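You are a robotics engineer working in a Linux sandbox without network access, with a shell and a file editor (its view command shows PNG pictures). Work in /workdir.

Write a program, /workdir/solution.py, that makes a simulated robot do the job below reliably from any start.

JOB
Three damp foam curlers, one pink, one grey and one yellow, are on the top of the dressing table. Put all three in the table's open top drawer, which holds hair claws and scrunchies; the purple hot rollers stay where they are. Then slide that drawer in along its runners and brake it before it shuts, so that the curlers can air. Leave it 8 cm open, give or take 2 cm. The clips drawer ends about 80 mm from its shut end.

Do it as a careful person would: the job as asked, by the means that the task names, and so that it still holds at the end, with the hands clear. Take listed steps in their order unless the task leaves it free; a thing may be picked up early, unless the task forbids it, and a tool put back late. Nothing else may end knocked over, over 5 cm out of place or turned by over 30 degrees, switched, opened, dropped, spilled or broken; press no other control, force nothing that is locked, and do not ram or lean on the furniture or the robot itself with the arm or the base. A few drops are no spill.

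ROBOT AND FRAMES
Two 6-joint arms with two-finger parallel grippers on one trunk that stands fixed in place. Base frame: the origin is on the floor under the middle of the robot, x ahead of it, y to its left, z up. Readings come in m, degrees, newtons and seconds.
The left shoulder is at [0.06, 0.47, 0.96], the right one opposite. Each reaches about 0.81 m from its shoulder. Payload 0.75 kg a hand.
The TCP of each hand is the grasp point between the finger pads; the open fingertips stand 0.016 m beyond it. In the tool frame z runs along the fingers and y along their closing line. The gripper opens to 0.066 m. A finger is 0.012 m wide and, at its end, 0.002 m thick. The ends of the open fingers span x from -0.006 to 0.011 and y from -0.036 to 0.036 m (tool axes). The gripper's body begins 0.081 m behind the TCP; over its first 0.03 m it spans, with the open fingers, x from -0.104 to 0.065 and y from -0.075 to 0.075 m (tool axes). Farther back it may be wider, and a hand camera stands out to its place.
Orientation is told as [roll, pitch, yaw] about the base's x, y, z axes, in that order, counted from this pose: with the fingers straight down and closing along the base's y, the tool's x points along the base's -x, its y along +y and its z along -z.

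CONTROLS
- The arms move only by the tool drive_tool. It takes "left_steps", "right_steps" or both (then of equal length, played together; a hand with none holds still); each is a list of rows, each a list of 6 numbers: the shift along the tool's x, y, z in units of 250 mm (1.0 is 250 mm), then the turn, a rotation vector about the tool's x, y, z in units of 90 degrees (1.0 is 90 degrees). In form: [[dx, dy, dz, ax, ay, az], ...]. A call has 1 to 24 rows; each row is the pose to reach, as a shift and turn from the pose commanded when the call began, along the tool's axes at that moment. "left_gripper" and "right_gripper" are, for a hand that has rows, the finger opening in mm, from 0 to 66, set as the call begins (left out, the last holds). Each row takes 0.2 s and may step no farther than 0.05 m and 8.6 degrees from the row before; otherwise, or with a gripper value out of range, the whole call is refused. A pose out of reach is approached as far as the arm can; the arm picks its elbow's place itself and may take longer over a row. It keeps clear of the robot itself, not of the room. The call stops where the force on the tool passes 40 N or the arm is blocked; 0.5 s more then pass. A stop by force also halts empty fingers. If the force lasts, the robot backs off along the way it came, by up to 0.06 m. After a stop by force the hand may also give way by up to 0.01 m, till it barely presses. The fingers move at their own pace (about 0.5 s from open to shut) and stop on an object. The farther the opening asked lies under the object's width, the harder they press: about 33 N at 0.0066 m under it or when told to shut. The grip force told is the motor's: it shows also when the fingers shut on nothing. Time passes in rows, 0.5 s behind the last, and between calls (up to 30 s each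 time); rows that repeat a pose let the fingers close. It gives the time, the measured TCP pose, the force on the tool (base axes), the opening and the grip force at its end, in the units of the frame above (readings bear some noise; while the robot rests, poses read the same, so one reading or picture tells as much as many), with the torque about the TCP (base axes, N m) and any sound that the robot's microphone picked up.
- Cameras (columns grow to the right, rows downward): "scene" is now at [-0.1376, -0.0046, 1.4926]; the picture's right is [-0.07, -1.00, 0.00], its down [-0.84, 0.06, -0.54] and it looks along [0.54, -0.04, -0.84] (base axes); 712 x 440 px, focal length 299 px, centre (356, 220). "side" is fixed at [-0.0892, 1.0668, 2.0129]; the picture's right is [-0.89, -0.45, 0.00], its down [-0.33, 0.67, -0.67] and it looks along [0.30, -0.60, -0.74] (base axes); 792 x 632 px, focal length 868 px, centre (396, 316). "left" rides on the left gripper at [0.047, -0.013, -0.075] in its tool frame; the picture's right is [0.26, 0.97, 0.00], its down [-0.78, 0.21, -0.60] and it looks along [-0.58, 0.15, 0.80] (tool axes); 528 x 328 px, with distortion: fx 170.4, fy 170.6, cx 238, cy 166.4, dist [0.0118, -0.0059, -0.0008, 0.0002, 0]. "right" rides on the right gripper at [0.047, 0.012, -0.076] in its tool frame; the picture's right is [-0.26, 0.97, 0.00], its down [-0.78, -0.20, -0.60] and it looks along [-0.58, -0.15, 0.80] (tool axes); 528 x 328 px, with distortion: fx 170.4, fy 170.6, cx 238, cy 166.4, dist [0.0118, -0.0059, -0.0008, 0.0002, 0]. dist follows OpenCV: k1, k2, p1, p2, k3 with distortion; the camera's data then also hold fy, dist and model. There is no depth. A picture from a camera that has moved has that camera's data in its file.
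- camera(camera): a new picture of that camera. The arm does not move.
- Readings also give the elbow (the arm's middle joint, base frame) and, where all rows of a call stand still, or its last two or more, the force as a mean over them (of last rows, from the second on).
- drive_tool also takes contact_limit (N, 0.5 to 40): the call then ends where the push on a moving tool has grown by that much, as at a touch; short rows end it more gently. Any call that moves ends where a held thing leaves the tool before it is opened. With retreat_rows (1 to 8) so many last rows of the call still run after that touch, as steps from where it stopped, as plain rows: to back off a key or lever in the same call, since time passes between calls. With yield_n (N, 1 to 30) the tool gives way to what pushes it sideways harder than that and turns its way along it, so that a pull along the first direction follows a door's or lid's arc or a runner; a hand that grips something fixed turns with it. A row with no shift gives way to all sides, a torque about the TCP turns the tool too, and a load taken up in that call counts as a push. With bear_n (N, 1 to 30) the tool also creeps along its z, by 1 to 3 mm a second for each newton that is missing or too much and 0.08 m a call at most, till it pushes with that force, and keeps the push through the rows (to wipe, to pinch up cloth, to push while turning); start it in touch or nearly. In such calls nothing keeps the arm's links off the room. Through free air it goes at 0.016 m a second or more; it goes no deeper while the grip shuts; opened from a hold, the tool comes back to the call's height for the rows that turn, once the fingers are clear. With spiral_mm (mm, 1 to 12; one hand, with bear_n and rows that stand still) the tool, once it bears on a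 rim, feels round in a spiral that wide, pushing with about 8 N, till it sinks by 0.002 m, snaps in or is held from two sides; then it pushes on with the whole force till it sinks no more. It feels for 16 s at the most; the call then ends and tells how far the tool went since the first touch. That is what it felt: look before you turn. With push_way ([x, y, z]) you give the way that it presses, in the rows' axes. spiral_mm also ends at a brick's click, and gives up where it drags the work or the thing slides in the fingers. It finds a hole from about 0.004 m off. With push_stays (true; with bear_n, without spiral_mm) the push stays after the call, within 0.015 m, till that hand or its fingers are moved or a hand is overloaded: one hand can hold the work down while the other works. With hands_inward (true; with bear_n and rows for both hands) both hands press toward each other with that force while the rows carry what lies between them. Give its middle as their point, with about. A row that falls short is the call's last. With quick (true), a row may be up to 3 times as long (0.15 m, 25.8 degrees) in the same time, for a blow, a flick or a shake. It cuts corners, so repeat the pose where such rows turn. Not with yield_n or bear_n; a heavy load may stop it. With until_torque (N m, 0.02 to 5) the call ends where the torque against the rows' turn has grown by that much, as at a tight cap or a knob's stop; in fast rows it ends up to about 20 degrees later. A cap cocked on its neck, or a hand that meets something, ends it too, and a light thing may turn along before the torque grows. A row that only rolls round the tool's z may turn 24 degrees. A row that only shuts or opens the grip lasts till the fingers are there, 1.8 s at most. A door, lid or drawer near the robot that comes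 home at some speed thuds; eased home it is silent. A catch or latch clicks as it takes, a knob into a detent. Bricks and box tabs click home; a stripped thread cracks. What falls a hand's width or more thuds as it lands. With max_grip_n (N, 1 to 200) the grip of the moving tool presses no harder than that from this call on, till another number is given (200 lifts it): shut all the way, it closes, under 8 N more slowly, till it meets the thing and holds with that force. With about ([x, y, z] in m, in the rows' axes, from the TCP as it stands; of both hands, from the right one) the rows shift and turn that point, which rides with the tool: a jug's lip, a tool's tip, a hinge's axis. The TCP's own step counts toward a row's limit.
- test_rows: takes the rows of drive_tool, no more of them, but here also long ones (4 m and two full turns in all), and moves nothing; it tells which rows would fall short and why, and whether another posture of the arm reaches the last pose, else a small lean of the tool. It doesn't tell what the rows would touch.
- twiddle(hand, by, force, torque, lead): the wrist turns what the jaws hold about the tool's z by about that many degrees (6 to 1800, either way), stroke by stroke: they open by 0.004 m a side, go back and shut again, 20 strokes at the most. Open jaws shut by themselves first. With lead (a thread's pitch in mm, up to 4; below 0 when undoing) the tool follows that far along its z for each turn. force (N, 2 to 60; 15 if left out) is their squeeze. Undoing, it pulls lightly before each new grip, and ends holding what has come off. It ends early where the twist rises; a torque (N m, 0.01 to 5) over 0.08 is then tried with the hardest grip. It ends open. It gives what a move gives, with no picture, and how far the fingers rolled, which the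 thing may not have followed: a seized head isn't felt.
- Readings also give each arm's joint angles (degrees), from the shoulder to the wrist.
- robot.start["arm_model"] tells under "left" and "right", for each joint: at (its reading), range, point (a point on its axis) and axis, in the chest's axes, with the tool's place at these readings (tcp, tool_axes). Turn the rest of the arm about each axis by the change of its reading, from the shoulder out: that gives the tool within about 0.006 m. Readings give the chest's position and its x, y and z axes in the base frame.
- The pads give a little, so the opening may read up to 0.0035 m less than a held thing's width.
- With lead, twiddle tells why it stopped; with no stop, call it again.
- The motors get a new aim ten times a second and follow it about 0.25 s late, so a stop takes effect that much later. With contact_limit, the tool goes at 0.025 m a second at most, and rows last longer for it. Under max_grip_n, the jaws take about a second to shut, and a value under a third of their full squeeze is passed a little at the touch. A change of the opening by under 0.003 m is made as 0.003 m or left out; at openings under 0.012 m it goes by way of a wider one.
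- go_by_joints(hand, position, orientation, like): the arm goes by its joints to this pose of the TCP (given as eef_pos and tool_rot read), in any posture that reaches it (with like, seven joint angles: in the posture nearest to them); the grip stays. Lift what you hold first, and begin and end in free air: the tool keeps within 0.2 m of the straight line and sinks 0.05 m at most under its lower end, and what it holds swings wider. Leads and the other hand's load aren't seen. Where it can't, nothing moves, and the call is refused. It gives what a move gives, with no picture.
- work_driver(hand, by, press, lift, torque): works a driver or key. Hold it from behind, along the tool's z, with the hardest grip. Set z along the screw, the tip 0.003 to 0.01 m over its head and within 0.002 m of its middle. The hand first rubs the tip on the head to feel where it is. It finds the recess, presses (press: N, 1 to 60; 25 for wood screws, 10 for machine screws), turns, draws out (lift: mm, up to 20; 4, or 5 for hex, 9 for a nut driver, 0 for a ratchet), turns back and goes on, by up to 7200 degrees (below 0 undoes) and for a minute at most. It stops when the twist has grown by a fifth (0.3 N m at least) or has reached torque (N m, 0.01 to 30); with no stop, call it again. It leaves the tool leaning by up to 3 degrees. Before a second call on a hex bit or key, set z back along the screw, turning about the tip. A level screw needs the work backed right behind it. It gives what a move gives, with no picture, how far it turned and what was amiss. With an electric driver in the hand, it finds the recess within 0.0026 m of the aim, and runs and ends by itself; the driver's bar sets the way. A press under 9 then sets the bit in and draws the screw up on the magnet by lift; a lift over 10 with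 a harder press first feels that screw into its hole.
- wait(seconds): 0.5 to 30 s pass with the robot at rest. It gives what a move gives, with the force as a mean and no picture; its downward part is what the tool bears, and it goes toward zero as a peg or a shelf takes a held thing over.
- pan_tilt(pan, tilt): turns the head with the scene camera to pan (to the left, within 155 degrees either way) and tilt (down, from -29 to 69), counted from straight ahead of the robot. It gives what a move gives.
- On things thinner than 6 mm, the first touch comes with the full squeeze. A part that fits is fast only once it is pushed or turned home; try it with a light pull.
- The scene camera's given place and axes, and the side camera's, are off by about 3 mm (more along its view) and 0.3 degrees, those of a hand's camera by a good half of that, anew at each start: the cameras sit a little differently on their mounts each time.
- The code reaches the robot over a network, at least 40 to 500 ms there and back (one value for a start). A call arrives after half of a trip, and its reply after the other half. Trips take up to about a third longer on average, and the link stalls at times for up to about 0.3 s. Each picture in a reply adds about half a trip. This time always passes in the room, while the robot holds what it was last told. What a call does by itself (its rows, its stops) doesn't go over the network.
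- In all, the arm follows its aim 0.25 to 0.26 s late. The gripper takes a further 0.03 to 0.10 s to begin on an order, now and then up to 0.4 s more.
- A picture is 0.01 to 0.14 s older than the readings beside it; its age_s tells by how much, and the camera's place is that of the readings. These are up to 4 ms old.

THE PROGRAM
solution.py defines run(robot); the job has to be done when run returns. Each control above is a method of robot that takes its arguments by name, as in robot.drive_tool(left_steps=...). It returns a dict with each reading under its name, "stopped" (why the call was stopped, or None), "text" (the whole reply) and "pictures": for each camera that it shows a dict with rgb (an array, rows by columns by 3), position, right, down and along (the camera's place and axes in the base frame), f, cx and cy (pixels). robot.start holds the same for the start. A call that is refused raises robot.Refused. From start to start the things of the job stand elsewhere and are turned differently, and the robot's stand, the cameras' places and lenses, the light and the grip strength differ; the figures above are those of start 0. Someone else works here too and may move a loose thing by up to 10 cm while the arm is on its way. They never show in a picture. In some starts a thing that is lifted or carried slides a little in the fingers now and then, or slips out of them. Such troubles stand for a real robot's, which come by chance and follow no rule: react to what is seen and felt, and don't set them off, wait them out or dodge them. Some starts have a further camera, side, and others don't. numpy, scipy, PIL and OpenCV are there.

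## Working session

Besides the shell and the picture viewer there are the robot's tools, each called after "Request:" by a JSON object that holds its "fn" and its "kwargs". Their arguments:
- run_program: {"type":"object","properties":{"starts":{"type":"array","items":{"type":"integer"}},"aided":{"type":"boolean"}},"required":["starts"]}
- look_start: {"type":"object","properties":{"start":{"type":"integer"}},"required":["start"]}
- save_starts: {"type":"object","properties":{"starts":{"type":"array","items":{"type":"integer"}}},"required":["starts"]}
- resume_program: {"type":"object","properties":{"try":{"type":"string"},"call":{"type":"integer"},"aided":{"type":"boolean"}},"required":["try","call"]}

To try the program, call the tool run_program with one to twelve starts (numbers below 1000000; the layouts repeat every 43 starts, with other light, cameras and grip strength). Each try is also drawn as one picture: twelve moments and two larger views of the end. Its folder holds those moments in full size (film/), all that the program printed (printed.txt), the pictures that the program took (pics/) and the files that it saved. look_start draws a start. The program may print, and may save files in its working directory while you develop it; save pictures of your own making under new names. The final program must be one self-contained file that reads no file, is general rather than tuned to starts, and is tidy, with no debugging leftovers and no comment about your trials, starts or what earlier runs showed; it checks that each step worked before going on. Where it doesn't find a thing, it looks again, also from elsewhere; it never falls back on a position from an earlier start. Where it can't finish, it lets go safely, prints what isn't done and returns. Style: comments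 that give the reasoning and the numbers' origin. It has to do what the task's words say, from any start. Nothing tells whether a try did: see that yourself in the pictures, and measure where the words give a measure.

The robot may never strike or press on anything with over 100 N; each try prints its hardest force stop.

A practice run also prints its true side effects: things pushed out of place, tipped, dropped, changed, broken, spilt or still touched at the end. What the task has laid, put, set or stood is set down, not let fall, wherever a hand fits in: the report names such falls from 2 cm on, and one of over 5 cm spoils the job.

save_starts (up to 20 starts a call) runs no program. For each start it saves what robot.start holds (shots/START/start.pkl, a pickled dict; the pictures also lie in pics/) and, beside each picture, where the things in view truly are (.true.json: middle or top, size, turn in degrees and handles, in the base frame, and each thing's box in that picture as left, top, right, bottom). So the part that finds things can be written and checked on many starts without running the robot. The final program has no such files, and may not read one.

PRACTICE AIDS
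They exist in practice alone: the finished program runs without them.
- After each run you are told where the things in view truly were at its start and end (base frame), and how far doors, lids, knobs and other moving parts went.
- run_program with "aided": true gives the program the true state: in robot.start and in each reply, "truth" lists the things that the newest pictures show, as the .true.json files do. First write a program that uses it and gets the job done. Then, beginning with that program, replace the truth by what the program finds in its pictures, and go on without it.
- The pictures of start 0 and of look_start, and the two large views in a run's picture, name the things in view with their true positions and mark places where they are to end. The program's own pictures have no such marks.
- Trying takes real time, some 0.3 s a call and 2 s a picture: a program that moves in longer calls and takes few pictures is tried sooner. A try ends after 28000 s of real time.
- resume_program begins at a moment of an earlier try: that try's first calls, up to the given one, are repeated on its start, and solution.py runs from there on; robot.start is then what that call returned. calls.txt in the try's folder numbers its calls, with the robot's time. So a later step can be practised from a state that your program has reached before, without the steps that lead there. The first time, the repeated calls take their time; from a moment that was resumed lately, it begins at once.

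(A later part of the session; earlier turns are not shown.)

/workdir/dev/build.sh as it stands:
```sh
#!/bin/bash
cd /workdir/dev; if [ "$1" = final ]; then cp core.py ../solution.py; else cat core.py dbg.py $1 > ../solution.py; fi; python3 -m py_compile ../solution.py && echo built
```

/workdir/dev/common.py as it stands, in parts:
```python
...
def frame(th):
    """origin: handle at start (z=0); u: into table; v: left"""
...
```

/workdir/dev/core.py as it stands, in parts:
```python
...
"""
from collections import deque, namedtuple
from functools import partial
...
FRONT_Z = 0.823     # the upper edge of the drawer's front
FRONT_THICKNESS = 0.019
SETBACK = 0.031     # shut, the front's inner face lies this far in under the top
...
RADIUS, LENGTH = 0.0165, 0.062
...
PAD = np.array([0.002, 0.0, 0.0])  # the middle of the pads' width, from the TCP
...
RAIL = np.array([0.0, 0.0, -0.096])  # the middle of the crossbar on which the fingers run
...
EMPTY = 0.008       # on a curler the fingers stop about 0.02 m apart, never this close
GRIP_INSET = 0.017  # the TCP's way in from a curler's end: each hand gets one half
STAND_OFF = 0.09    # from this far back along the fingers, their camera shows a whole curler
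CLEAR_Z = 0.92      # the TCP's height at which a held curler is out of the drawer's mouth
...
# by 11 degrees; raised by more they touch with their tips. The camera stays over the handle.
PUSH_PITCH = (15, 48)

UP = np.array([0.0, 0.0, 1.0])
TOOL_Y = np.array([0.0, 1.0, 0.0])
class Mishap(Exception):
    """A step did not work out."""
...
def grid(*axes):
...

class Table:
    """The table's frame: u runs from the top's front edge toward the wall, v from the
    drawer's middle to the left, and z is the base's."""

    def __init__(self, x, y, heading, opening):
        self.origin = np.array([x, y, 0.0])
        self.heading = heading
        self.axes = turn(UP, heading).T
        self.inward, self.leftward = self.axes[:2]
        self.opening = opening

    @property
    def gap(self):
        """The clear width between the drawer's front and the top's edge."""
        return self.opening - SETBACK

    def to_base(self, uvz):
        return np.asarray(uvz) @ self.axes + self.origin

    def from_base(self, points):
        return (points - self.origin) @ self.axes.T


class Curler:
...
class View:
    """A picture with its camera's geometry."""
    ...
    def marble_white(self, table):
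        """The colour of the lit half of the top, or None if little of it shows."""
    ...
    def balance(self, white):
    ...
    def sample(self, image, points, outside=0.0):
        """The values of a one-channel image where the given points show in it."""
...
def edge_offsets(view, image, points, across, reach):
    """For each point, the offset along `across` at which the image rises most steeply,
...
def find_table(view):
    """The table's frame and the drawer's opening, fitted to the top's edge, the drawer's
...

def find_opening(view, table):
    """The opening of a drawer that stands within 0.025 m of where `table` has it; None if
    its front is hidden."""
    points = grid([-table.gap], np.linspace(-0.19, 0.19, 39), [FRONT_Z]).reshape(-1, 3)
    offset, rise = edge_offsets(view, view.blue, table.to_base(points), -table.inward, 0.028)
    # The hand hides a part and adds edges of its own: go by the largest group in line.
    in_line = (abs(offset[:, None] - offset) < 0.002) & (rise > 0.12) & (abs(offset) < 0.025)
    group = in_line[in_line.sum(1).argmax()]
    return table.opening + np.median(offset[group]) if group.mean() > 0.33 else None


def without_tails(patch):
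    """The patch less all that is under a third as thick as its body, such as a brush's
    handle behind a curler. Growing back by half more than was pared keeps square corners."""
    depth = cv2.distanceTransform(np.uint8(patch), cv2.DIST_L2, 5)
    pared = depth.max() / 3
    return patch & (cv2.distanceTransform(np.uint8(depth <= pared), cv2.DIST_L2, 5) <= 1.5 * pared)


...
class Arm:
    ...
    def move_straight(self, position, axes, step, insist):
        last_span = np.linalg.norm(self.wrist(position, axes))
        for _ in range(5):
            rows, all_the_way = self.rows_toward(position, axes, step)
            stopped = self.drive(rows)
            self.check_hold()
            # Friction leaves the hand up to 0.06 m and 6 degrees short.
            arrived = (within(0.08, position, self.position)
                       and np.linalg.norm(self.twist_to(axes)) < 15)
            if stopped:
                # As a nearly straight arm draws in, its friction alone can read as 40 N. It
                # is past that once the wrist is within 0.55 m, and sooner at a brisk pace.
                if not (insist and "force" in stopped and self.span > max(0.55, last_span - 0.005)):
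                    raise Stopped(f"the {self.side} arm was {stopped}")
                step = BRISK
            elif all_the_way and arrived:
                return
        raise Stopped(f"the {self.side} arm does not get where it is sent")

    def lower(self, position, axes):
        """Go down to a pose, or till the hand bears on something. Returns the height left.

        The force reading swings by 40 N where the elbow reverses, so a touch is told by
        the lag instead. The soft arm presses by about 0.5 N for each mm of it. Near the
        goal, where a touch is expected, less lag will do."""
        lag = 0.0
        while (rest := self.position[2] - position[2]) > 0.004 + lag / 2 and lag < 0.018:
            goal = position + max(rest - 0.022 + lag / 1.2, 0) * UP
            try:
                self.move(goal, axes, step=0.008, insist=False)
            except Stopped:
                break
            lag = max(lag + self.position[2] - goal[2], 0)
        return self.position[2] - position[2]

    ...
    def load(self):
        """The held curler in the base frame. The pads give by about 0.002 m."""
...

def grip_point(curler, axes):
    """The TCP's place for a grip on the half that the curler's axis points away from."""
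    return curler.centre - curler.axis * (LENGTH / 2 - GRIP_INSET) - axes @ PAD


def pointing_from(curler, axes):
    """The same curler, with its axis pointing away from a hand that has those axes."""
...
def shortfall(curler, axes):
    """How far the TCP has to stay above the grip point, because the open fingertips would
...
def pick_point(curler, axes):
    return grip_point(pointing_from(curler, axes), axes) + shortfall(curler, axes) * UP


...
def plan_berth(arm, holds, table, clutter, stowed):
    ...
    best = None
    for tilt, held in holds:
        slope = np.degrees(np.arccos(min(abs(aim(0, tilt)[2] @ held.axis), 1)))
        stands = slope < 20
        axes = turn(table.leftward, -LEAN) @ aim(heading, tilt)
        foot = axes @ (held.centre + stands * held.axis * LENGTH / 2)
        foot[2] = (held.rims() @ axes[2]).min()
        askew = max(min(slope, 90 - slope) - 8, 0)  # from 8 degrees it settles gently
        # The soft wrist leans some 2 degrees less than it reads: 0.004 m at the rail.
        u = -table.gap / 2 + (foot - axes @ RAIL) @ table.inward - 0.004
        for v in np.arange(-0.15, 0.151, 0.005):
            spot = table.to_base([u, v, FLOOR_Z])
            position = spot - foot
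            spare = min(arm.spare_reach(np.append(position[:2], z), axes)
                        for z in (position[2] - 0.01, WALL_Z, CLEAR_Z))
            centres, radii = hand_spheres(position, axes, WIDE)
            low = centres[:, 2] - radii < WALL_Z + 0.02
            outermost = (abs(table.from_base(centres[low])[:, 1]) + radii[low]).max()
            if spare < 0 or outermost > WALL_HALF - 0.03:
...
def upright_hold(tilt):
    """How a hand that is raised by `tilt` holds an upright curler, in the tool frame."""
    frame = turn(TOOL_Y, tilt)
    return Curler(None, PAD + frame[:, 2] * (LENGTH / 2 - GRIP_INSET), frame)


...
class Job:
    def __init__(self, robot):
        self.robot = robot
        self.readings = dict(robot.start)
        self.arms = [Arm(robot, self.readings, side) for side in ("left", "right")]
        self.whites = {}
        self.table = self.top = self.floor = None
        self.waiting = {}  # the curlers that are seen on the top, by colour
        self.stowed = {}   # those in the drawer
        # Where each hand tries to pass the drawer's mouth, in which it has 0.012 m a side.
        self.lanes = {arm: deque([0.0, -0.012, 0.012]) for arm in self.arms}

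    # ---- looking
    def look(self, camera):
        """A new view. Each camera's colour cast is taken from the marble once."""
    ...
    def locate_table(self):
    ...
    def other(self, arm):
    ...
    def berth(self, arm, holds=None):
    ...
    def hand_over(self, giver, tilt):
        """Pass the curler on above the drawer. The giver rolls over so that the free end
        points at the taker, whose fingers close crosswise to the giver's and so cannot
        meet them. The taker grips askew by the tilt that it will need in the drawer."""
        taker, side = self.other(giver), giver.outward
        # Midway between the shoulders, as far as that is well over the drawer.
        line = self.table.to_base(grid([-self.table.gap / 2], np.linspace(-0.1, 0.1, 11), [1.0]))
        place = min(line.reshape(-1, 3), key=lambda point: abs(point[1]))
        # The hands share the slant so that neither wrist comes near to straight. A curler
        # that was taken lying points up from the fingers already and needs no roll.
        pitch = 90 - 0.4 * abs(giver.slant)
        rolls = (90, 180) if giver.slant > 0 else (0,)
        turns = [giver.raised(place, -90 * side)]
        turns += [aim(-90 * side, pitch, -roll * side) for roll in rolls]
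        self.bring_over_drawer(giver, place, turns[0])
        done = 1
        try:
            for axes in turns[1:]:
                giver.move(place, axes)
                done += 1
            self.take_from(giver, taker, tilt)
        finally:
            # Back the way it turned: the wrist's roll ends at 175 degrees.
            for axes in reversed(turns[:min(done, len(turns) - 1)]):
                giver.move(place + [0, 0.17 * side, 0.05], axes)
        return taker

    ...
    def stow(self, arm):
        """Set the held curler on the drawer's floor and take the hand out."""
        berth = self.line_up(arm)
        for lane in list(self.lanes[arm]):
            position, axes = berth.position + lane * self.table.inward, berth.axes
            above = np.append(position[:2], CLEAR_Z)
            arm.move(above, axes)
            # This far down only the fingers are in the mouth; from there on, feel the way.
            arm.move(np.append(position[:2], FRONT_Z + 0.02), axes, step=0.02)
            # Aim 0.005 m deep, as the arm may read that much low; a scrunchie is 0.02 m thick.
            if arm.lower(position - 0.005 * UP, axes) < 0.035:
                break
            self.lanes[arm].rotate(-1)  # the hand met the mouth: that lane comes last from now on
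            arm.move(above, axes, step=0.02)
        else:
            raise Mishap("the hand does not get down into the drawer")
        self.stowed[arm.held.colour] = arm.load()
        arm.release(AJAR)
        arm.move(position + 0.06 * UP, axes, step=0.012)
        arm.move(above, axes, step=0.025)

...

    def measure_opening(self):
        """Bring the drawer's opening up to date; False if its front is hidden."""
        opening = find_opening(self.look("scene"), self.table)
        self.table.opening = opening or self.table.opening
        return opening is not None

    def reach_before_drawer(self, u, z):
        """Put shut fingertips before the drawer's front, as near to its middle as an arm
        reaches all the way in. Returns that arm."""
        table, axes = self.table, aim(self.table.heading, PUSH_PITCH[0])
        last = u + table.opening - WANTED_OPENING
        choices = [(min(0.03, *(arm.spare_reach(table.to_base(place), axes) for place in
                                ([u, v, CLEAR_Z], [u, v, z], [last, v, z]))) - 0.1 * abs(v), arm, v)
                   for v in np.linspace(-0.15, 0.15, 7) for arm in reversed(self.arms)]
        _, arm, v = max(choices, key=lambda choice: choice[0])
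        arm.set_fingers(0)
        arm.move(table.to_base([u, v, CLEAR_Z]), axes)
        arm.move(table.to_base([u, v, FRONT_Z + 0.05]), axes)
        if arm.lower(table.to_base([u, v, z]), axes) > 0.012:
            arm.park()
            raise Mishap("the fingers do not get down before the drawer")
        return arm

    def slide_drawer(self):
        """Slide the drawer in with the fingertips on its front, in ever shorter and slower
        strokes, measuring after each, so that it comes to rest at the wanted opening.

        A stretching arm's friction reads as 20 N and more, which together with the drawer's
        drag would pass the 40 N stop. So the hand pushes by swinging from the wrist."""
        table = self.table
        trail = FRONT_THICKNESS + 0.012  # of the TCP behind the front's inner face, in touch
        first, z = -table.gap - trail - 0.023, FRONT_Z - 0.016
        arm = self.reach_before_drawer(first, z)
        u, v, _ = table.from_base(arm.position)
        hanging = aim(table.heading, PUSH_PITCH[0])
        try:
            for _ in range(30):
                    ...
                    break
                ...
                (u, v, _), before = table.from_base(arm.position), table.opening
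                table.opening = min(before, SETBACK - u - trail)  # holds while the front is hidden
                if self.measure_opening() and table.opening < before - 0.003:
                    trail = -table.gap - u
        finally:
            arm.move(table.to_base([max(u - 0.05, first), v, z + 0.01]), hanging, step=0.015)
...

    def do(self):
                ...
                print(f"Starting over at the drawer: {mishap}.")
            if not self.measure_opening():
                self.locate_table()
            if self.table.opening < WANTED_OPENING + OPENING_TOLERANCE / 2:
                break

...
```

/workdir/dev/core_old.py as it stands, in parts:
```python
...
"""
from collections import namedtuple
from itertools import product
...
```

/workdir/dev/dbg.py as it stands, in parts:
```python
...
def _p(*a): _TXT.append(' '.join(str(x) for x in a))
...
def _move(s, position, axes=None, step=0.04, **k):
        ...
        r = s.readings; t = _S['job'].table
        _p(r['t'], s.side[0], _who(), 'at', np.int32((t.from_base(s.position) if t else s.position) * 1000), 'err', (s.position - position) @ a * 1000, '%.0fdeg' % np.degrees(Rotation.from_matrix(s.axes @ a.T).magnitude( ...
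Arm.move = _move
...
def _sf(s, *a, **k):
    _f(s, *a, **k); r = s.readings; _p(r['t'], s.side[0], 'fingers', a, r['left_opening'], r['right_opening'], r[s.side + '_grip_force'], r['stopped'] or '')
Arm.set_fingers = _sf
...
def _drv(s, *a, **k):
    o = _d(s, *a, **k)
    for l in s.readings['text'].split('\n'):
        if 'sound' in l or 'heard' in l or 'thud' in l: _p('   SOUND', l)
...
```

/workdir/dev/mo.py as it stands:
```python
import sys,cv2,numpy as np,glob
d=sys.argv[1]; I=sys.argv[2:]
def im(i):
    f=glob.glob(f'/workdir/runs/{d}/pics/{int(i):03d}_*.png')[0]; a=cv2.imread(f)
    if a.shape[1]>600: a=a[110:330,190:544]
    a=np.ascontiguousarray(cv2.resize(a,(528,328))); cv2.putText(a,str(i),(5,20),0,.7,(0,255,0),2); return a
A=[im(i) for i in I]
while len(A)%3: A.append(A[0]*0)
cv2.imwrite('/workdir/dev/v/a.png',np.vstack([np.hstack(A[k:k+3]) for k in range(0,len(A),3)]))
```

```bash
cd /workdir/dev; cat > o1.py <<'EOF'
import glob,json,pickle,sys
from core import *
from multiprocessing import Pool
from scipy.signal import find_peaks
def pic(f):
    p=json.load(open(f[:-4]+'.json')); p['rgb']=cv2.imread(f)[...,::-1]; return p
def seq(d):
    F=sorted(glob.glob(d+'/pics/*.png')); k=max(i for i,f in enumerate(F) if 'scene' not in f)
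    S=[f for f in F if 'scene' in f]
    v=View(pic(S[2])); T=find_table(v); w=v.marble_white(T); v.balance(w); T=find_table(v)
    return T,[(f,View(pic(f),w)) for f in F[k+1:]]
def one(d):
    T,V=seq(d); out=[]
    for f,v in V:
        steps=np.arange(0.04,0.30,0.0005)
        P=T.to_base(grid(SETBACK-steps,np.linspace(-.19,.19,39),[FRONT_Z])[:,:,0])
        rise=16*np.nan_to_num(gaussian_filter1d(v.sample(v.blue,P,np.nan),4,axis=0,order=1))
        s=np.quantile(rise,.8,axis=1)
        out.append([(round(steps[i]*1000),round(float(s[i]),2)) for i in find_peaks(s,height=.07,distance=12)[0]])
    return d,out
D=[d for r in (21,29,30,34,35) for d in sorted(glob.glob(f'../runs/0{r}_*'))]
if __name__=='__main__':
    R=Pool(4).map(one,D); pickle.dump(R,open('o1.pkl','wb'))
    first=[];inner=[];outer=[]
    for d,out in R:
        row=[]
        for pk in out:
            q=[p for p in pk if p[1]>.2]
            row.append(q[0][0] if q else None)
            if q:
                first.append(q[0][1]); inner+=[p[1] for p in pk if p[0]<q[0][0]]; outer+=[(p[0]-q[0][0],p[1]) for p in q[1:]]
        print(d[8:],row)
    print(np.quantile(first,[0,.01,.05,.5]),len(inner),sorted(inner)[-10:],len(outer),sorted(outer)[:10],sorted(outer,key=lambda p:-p[1])[:10])
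EOF
python3 o1.py
```

```text
021_start1013 [208, 208, 198, 172, 150, 150, 134, 104, 85, 85, 86, 85, 85, 84, 81, 80]
021_start2207 [208, 208, 199, 104, 149, 150, 133, 105, 90, 90, 90, 90, 90, 90, 90, 90, 90, 90, 90, 90, 83, 83]
021_start3318 [210, 210, 196, 95, 147, 146, 129, 85, 86, 86, 86, 86, 86, 85, 78, 78]
021_start40 [222, 222, 222, 202, 179, 179, 158, 131, 132, 111, 89, 80, 80]
021_start41 [210, 210, 197, 175, 92, 94, 130, 105, 87, 87, 87, 87, 86, 78, 78]
021_start42 [215, 213, 191, 103, 138, 138, 119, 92, 79, 79]
021_start4421 [211, 211, 186, 160, 134, 134, 117, 89, 81, 81]
021_start5530 [210, 210, 197, 172, 148, 148, 129, 101, 84, 84, 84, 84, 84, 83, 83]
021_start6649 [207, 207, 208, 190, 166, 166, 145, 117, 118, 98, 85, 80, 79]
021_start7754 [209, 210, 187, 106, 134, 134, 115, 87, 79, 79]
021_start8863 [210, 210, 197, 175, 150, 151, 135, 103, 86, 87, 87, 87, 87, 84, 83]
021_start9972 [211, 212, 212, 189, 163, 163, 145, 119, 119, 95, 85, 76, 76]
029_start500002 [210, 210, 202, 179, 156, 157, 135, 88, 109, 98, 84, 75, 76]
029_start500007 [208, 209, 199, 175, 150, 150, 129, 104, 87, 87, 87, 87, 87, 82, 82]
029_start500034 [209, 209, 207, 183, 159, 159, 141, 113, 111, 97, 88, 82, 81]
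029_start500053 [209, 209, 208, 184, 161, 161, 143, 115, 114, 91, 86, 79, 79]
029_start500087 [210, 210, 198, 177, 152, 153, 131, 105, 88, 87, 87, 87, 85, 80, 79]
029_start500103 [209, 209, 203, 181, 158, 158, 140, 111, 110, 95, 85, 79, 78]
029_start500108 [212, 212, 203, 180, 156, 156, 140, 113, 113, 93, 85, 79, 79]
029_start96 [211, 211, 211, 186, 160, 160, 83, 116, 117, 98, 84, 84]
030_start116063 [210, 211, 209, 186, 162, 161, 145, 119, 118, 95, 84, 77, 77]
030_start132535 [208, 209, 209, 190, 167, 167, 150, 123, 123, 100, 87, 79, 79]
030_start186639 [211, 212, 206, 181, 159, 161, 138, 110, 110, 97, 89, 81, 80]
030_start247197 [212, 212, 211, 189, 163, 162, 144, 117, 119, 99, 85, 75, 75]
030_start290225 [209, 210, 200, 176, 153, 152, 134, 107, 86, 85, 86, 86, 86, 82, 83]
030_start320309 [210, 210, 189, 162, 138, 138, 121, 92, 83, 82]
030_start353108 [209, 210, 188, 164, 138, 138, 121, 91, 81, 81]
030_start375245 [210, 210, 210, 186, 186, 167, 140, 139, 121, 94, 84, 77, 77]
030_start390788 [209, 209, 200, 179, 154, 154, 132, 107, 88, 88, 88, 88, 86, 78, 78]
030_start399407 [211, 211, 200, 93, 149, 149, 133, 104, 84, 84, 84, 84, 84, 85, 78, 78]
030_start75104 [210, 211, 198, 174, 147, 147, 128, 101, 85, 86, 85, 85, 85, 82, 82]
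030_start87572 [212, 211, 192, 165, 89, 87, 120, 91, 82, 82]
034_start602053 [210, 210, 210, 191, 164, 164, 149, 122, 123, 103, 86, 76, 77]
034_start602377 [211, 211, 206, 181, 155, 155, 137, 111, 86, 86, 86, 86, 86, 83, 83]
034_start602684 [213, 213, 212, 198, 172, 173, 84, 128, 129, 107, 88, 79, 79]
034_start602976 [209, 209, 209, 187, 164, 164, 149, 121, 121, 98, 87, 78, 78]
034_start603259 [210, 210, 210, 193, 166, 166, 83, 124, 124, 105, 86, 77, 77]
034_start603562 [210, 211, 205, 180, 155, 156, 136, 108, 107, 103, 92, 82, 82, 82, 76, 77]
034_start603865 [210, 210, 194, 168, 168, 153, 123, 123, 103, 89, 83, 83]
034_start604173 [209, 209, 199, 175, 149, 150, 134, 104, 84, 84, 84, 84, 84, 83, 83]
035_start108931 [211, 212, 211, 195, 170, 170, 152, 126, 126, 106, 87, 80, 80]
035_start224371 [208, 209, 209, 194, 91, 171, 150, 123, 91, 106, 84, 86, 106, 107, 107, 85, 106, 106, 107, 85, 106, 106, 106, 85]
035_start22597 [210, 211, 199, 176, 152, 152, 132, 86, 89, 89, 89, 89, 89, 84, 84]
035_start238992 [217, 217, 211, 188, 165, 164, 143, 120, 120, 99, 85, 79, 78]
035_start240022 [212, 212, 212, 188, 163, 163, 144, 119, 119, 98, 84, 75, 75]
035_start254783 [209, 209, 192, 166, 140, 139, 128, 96, 81, 82]
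035_start255586 [211, 212, None, 183, 160, 163, 186, 111, 116, 137, 143, 78, 82]
035_start289028 [211, 211, 197, 91, 151, 151, 80, 101, 88, 88, 88, 88, 88, 82, 82]
035_start296213 [209, 197, 173, 151, 150, 132, 102, 87, 87, 87, 87, 87, 86, 77, 77]
035_start357577 [211, 211, 203, 176, 153, 154, 139, 109, 85, 84, 85, 85, 85, 85, 81, 80]
035_start383967 [210, 210, 198, 173, 151, 152, 135, 106, 82, 83]
035_start456760 [210, 210, 191, 166, 142, 142, 119, 91, 83, 83]
[0.21  0.21  0.356 0.68 ] 1333 [0.2, 0.2, 0.2, 0.2, 0.2, 0.2, 0.2, 0.2, 0.2, 0.2] 393 [(7, 0.27), (7, 0.38), (10, 0.27), (11, 0.32), (12, 0.25), (13, 0.31), (16, 0.21), (16, 0.22), (16, 0.23), (16, 0.24)] [(21, 0.93), (21, 0.93), (21, 0.93), (80, 0.89), (22, 0.89), (21, 0.88), (23, 0.82), (16, 0.81), (75, 0.77), (59, 0.76)]
```

```bash
cd /workdir/dev; cat > o2.py <<'EOF'
from o1 import *
def one(d):
    T,V=seq(d); out=[]
    for f,v in V:
        steps=np.arange(0.04,0.30,0.0005)
        P=T.to_base(grid(SETBACK-steps,np.linspace(-.19,.19,39),[FRONT_Z])[:,:,0])
        rise=16*np.nan_to_num(gaussian_filter1d(v.sample(v.value-v.chroma,P,np.nan),4,axis=0,order=1))
        o=[]
        for q in (.8,.75):
            s=np.quantile(rise,q,axis=1)
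            o.append([(round(steps[i]*1000),round(float(s[i]),2)) for i in find_peaks(s,height=.07,distance=12)[0]])
        out.append((f,o))
    return d,out
if __name__=='__main__':
    R=Pool(4).map(one,D); pickle.dump(R,open('o1.pkl','wb'))
    for k in (0,1):
      first=[];inner=[];outer=[];n=0
      for d,out in R:
        row=[]
        for f,pk in out:
            pk=pk[k]; q=[p for p in pk if p[1]>.3]
            row.append(q[0][0] if q else None); n+=not q
            if q:
                first.append(q[0][1]); inner+=[p[1] for p in pk if p[0]<q[0][0]]; outer+=[(p[0]-q[0][0],p[1],q[0][1],f[8:]) for p in q[1:]]
        r=[x for x in row if x]
        if np.diff(r).max()>2 or None in row: print(d[8:],row)
      print(n,len(first),sorted(first)[:14],'inner',sorted(inner)[-14:],len(outer),sum(o[1]>o[2] for o in outer),sorted(outer,key=lambda p:-p[1])[:4])
EOF
python3 o2.py; ls ../runs/035_start255586/pics | grep png | tail -14 | tr '\n' ' '
```

```text
021_start9972 [212, 212, 212, 189, 163, 163, 145, 119, None, 95, 85, 76, 76]
030_start247197 [212, 212, 211, 189, 163, None, 144, 118, 119, 99, 85, 75, 74]
035_start255586 [211, 212, None, 183, 160, 163, None, 111, 116, None, None, None, 82]
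7 701 [0.33, 0.33, 0.34, 0.34, 0.34, 0.35, 0.36, 0.39, 0.4, 0.4, 0.41, 0.42, 0.42, 0.42] inner [0.21, 0.21, 0.21, 0.21, 0.21, 0.21, 0.22, 0.22, 0.22, 0.22, 0.23, 0.23, 0.23, 0.24] 56 0 [(33, 0.55, 0.66, '034_start602976/pics/142_scene.png'), (27, 0.43, 0.57, '035_start456760/pics/186_scene.png'), (31, 0.42, 0.52, '034_start602377/pics/145_scene.png'), (53, 0.42, 0.74, '035_start289028/pics/200_scene.png')]
021_start42 [215, 213, 191, None, 138, 138, 118, None, 77, 79]
021_start8863 [210, 210, None, 175, 150, 150, None, 103, 86, 86, 87, 87, 86, 85, 83]
021_start9972 [212, 212, 212, 190, 163, 163, None, 119, None, 99, 85, 77, 76]
030_start247197 [212, 212, 212, 189, 163, None, 144, 117, 119, 99, 85, 74, 74]
034_start603259 [210, 210, 210, 193, 165, 165, 150, 124, None, 105, 85, 77, 76]
035_start255586 [211, None, None, 183, 160, 164, None, 112, 111, None, None, None, 82]
14 694 [0.31, 0.31, 0.31, 0.31, 0.33, 0.35, 0.35, 0.35, 0.36, 0.36, 0.36, 0.37, 0.37, 0.37] inner [0.19, 0.19, 0.19, 0.19, 0.19, 0.19, 0.19, 0.2, 0.2, 0.2, 0.2, 0.21, 0.21, 0.21] 7 0 [(35, 0.42, 0.61, '034_start602976/pics/142_scene.png'), (16, 0.38, 0.41, '035_start108931/pics/143_scene.png'), (90, 0.32, 0.66, '029_start500002/pics/201_scene.png'), (86, 0.31, 0.99, '035_start224371/pics/207_scene.png')]
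152_right.png 168_scene.png 178_scene.png 180_scene.png 182_scene.png 184_scene.png 187_scene.png 189_scene.png 191_scene.png 194_scene.png 196_scene.png 198_scene.png 200_scene.png 204_scene.png 
```

```bash
cd /workdir/dev; python3 mo.py 035_start255586 178 182 189 196 200 204
```

```text
(no output)
```

View /workdir/dev/v/a.png

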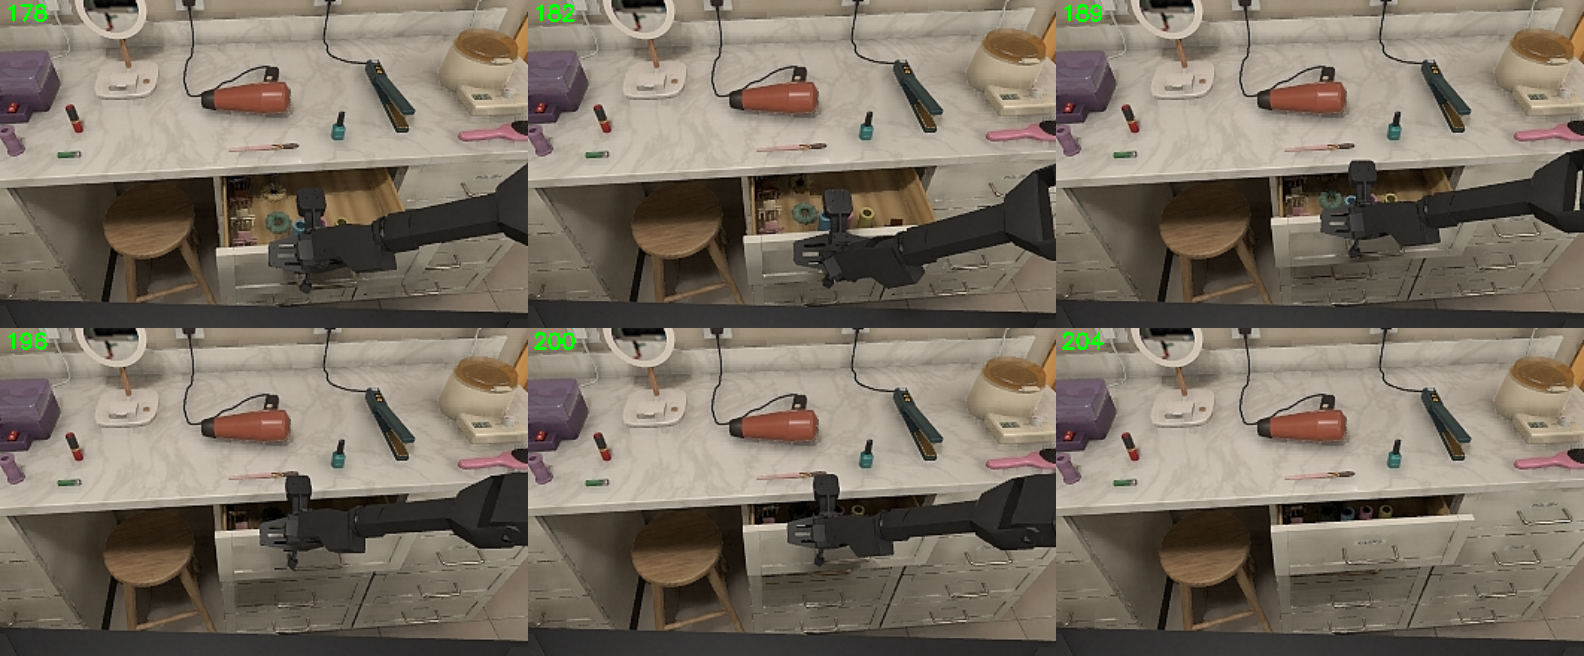

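```bash
cd /workdir/dev; python3 - <<'EOF'
s=open('core.py').read()
def rep(old,new,n=1):
    global s
    assert s.count(old)==n,(s.count(old),old)
    s=s.replace(old,new)

# ---- the drawer's opening
a=s.index('def find_opening('); b=s.index('def without_tails(')
s=s[:a]+'''def find_opening(view, table, side):
    """The drawer's opening, from the left (`side` 1) or right (-1) quarter of its front;
    None if that does not show within 0.05 m of where `table` has it."""
    points = grid([-table.gap], side * np.linspace(0.1, 0.19, 15), [FRONT_Z]).reshape(-1, 3)
    # In the weakest channel the white front rises by 0.35 or more, the contents by less.
    offset, rise = edge_offsets(view, view.value - view.chroma, table.to_base(points),
                                -table.inward, 0.05)
    in_line = (abs(offset - np.median(offset)) < 0.003) & (rise > 0.25)
    return table.opening + np.median(offset) if in_line.mean() > 0.6 else None


'''+s[b:]
rep('''    def measure_opening(self):
        """Bring the drawer's opening up to date; False if its front is hidden."""
        opening = find_opening(self.look("scene"), self.table)
''','''    def measure_opening(self, side=1):
        """Bring the drawer's opening up to date; False if that side of its front is hidden."""
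        opening = find_opening(self.look("scene"), self.table, side)
''')
rep('''        """Put shut fingertips before the drawer's front, as near to its middle as an arm
        reaches all the way in. Returns that arm."""
''','''        """Put shut fingertips before the drawer's front, where an arm reaches all the way in.
        Best is 0.04 m short of the middle, which leaves the far end in view. Returns the arm."""
''')
rep('''                                ([u, v, CLEAR_Z], [u, v, z], [last, v, z]))) - 0.1 * abs(v), arm, v)
                   for v in np.linspace(-0.15, 0.15, 7) for arm in reversed(self.arms)]
''','''                                ([u, v, CLEAR_Z], [u, v, z], [last, v, z]))) - 0.1 * abs(v), arm, v)
                   for arm in reversed(self.arms) for v in arm.outward * np.linspace(0.04, 0.16, 4)]
''')
rep('''        table = self.table
        trail = FRONT_THICKNESS + 0.012  # of the TCP behind the front's inner face, in touch
        first, z = -table.gap - trail - 0.023, FRONT_Z - 0.016
''','''        table = self.table
        first, z = -table.gap - PUSH_TRAIL - 0.023, FRONT_Z - 0.016
''')
rep('''                table.opening = min(before, SETBACK - u - trail)  # holds while the front is hidden
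                if self.measure_opening() and table.opening < before - 0.003:
                    trail = -table.gap - u
''','''                table.opening = min(before, SETBACK - u - self.trail)  # in case it is not seen
                if self.measure_opening(-arm.outward) and table.opening < before - 0.003:
                    self.trail = -table.gap - u
''')
rep('''            if not self.measure_opening():
                self.locate_table()
            if self.table''','''            reckoned = self.table.opening
            if not self.measure_opening():
                self.locate_table()
            self.trail += reckoned - self.table.opening
            if self.table''')
rep('''PUSH_PITCH = (15, 48)
''','''PUSH_PITCH = (15, 48)
PUSH_TRAIL = FRONT_THICKNESS + 0.012  # from the front's inner face back to the pushing TCP
''')
rep('''        # Where each hand tries to pass the drawer's mouth, in which it has 0.012 m a side.
        self.lanes = {arm: deque([0.0, -0.012, 0.012]) for arm in self.arms}
''','''        # What the arms' errors call for: each hand's shift in the drawer's mouth, and the trail.
        self.lanes = dict.fromkeys(self.arms, 0.0)
        self.trail = PUSH_TRAIL
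''')
rep('from collections import deque, namedtuple','from collections import namedtuple')

# ---- the mouth
rep('''    @property
    def span(self):
''','''    @property
    def torque(self):
        return np.array(self.readings[self.side + "_ft_torque"])

    @property
    def caught(self):
        """Whether the hand's body bears on something: friction gives 0.55 N m at most."""
        return np.linalg.norm(self.torque) > 0.8

    @property
    def span(self):
''')
rep('''        the lag instead. The soft arm presses by about 0.5 N for each mm of it. Near the
        goal, where a touch is expected, less lag will do."""
        lag = 0.0
        while (rest := self.position[2] - position[2]) > 0.004 + lag / 2 and lag < 0.018:
            goal = position + max(rest - 0.022 + lag / 1.2, 0) * UP
''','''        the lag instead. The soft arm presses by up to 2 N for each mm of it. Less lag will
        do near the goal, where a touch is expected, or where the torque bears it out."""
        lag = 0.0
        while ((rest := self.position[2] - position[2]) > 0.004 + lag / 2
               and lag < (0.003 if self.caught else 0.018)):
            goal = position + max(rest - 0.011 + lag / 4, 0) * UP
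''')
rep('''        for lane in list(self.lanes[arm]):
            position, axes = berth.position + lane * self.table.inward, berth.axes
''','''        for _ in range(5):
            position, axes = berth.position + self.lanes[arm] * self.table.inward, berth.axes
''')
rep('''            if arm.lower(position - 0.005 * UP, axes) < 0.035:
                break
            self.lanes[arm].rotate(-1)  # the hand met the mouth: that lane comes last from now on
''','''            rest = arm.lower(position - 0.005 * UP, axes)
            if rest < (0.013 if arm.caught else 0.035):
                break
            # The hand has 0.012 m a side in the mouth. The torque tells which edge it has met.
            self.lanes[arm] += np.copysign(0.012, arm.torque @ self.table.leftward)
''')
rep('''        else:
            raise Mishap("the hand does not get down into the drawer")
''','''        else:
            self.lanes[arm] = 0.0
            raise Mishap("the hand does not get down into the drawer")
''')
rep('''        # The soft wrist leans some 2 degrees less than it reads: 0.004 m at the rail.
        u = -table.gap / 2 + (foot - axes @ RAIL) @ table.inward - 0.004
''','''        u = -table.gap / 2 + (foot - axes @ RAIL) @ table.inward
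''')

# ---- the hand-over
rep('''GRIP_INSET = 0.017  # the TCP's way in from a curler's end: each hand gets one half
''','''# The TCP's way in from a curler's end, for the first hand and for one that takes over. The
# fingertips reach 0.017 m farther; 0.005 m stay between them, or one hand may pinch the other.
PICK_INSET, TAKE_INSET = 0.015, 0.008
''')
rep('''def grip_point(curler, axes):
    """The TCP's place for a grip on the half that the curler's axis points away from."""
    return curler.centre - curler.axis * (LENGTH / 2 - GRIP_INSET) - axes @ PAD
''','''def grip_point(curler, axes, inset=TAKE_INSET):
    """The TCP's place for a grip on the end that the curler's axis points away from."""
    return curler.centre - curler.axis * (LENGTH / 2 - inset) - axes @ PAD
''')
rep('''    return grip_point(pointing_from(curler, axes), axes) + shortfall(curler, axes) * UP''',
    '''    return grip_point(pointing_from(curler, axes), axes, PICK_INSET) + shortfall(curler, axes) * UP''')
rep('''    """How a hand that is raised by `tilt` holds an upright curler, in the tool frame."""''',
    '''    """A curler in the frame of a hand that has taken it over, upright at that `tilt`."""''')
rep('(LENGTH / 2 - GRIP_INSET), frame)','(LENGTH / 2 - TAKE_INSET), frame)')
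rep('''        points at the taker, whose fingers close crosswise to the giver's and so cannot
        meet them. The taker grips askew by the tilt that it will need in the drawer."""''',
'''        points at the taker, whose fingers close crosswise to the giver's and short of
        them. The taker grips askew by the tilt that it will need in the drawer."""''')
open('core.py','w').write(s)

d=open('dbg.py').read()
d=d.replace("'op', s.opening,","'T %.2f %.2f' % (np.linalg.norm(r[s.side + '_ft_torque']), t.leftward @ r[s.side + '_ft_torque'] if t else 0), 'op', s.opening,")
d=d.replace("r[s.side + '_grip_force'], r['stopped'] or '')","r[s.side + '_grip_force'], 'rel', (_S['job'].other(s).position - s.position) @ s.axes * 1000, r['stopped'] or '')")
d=d.replace("    for l in s.readings['text']","    if o: _p('   STOP', s.readings['t'], o[:110])\n    for l in s.readings['text']")
open('dbg.py','w').write(d)
EOF
awk 'length>100' core.py
cat > o3.py <<'EOF'
from o1 import *
REF=dict(pickle.load(open('o1.pkl','rb')))
def one(d):
    T,V=seq(d); out=[]
    for (f,v),(g,pk) in zip(V,REF[d]):
        q=[p for p in pk[0] if p[1]>.3]
        if not q: continue
        ref=q[0][0]/1000; row=[]
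        for side in (1,-1):
            for off in (-.07,-.03,0,.03,.07):
                T.opening=max(ref+off,.06); o=find_opening(v,T,side); row.append(np.nan if o is None else (o-ref)*1000)
            T.opening=ref
            P=T.to_base(grid([-T.gap], side * np.linspace(0.1, 0.19, 15), [FRONT_Z]).reshape(-1, 3))
            row.append(np.median(edge_offsets(v,v.value-v.chroma,P,-T.inward,.006)[1]))
        out.append(row)
    return d,np.array(out)
if __name__=='__main__':
    A=[];B=[]
    for d,o in Pool(4).map(one,D):
        s=0 if np.isnan(o[:,2]).sum()+np.sum(abs(o[:,2])>4)<=np.isnan(o[:,8]).sum()+np.sum(abs(o[:,8])>4) else 6
        a=o[:,s:s+6]; A.append(a); B.append(o[-1,2])
        if np.isnan(a[:,1:4]).any() or np.nanmax(abs(a[:,:5]))>4: print(d[8:],s,np.isnan(a[:,1:4]).sum(0),np.nanmax(abs(a[:,:5])).round(1))
    A=np.vstack(A); print(len(A),np.nanmean(A[:,2]),np.nanstd(A[:,2]),np.quantile(A[:,5],[0,.01,.05,.5]),'parked',np.isnan(B).sum(),np.nanmax(np.abs(B)))
EOF
python3 o3.py
```

```text
021_start41 0 [0 0 0] 88.0
021_start8863 0 [0 0 0] 92.5
029_start500002 0 [0 0 0] 93.5
030_start186639 0 [0 0 0] 88.0
030_start247197 6 [1 1 1] 2.0
034_start602684 6 [1 1 1] 1.0
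035_start108931 6 [3 3 3] 1.5
035_start240022 0 [4 4 4] 0.5
035_start254783 0 [0 0 0] 94.0
035_start255586 0 [0 0 0] 82.5
035_start289028 0 [0 0 0] 85.5
701 -0.20231213872828435 0.5524201882798326 [0.19447221 0.3738775  0.49340856 0.66671264] parked 0 1.4999999999999596
```

```bash
cd /workdir/dev; ./build.sh
```

```text
built
```

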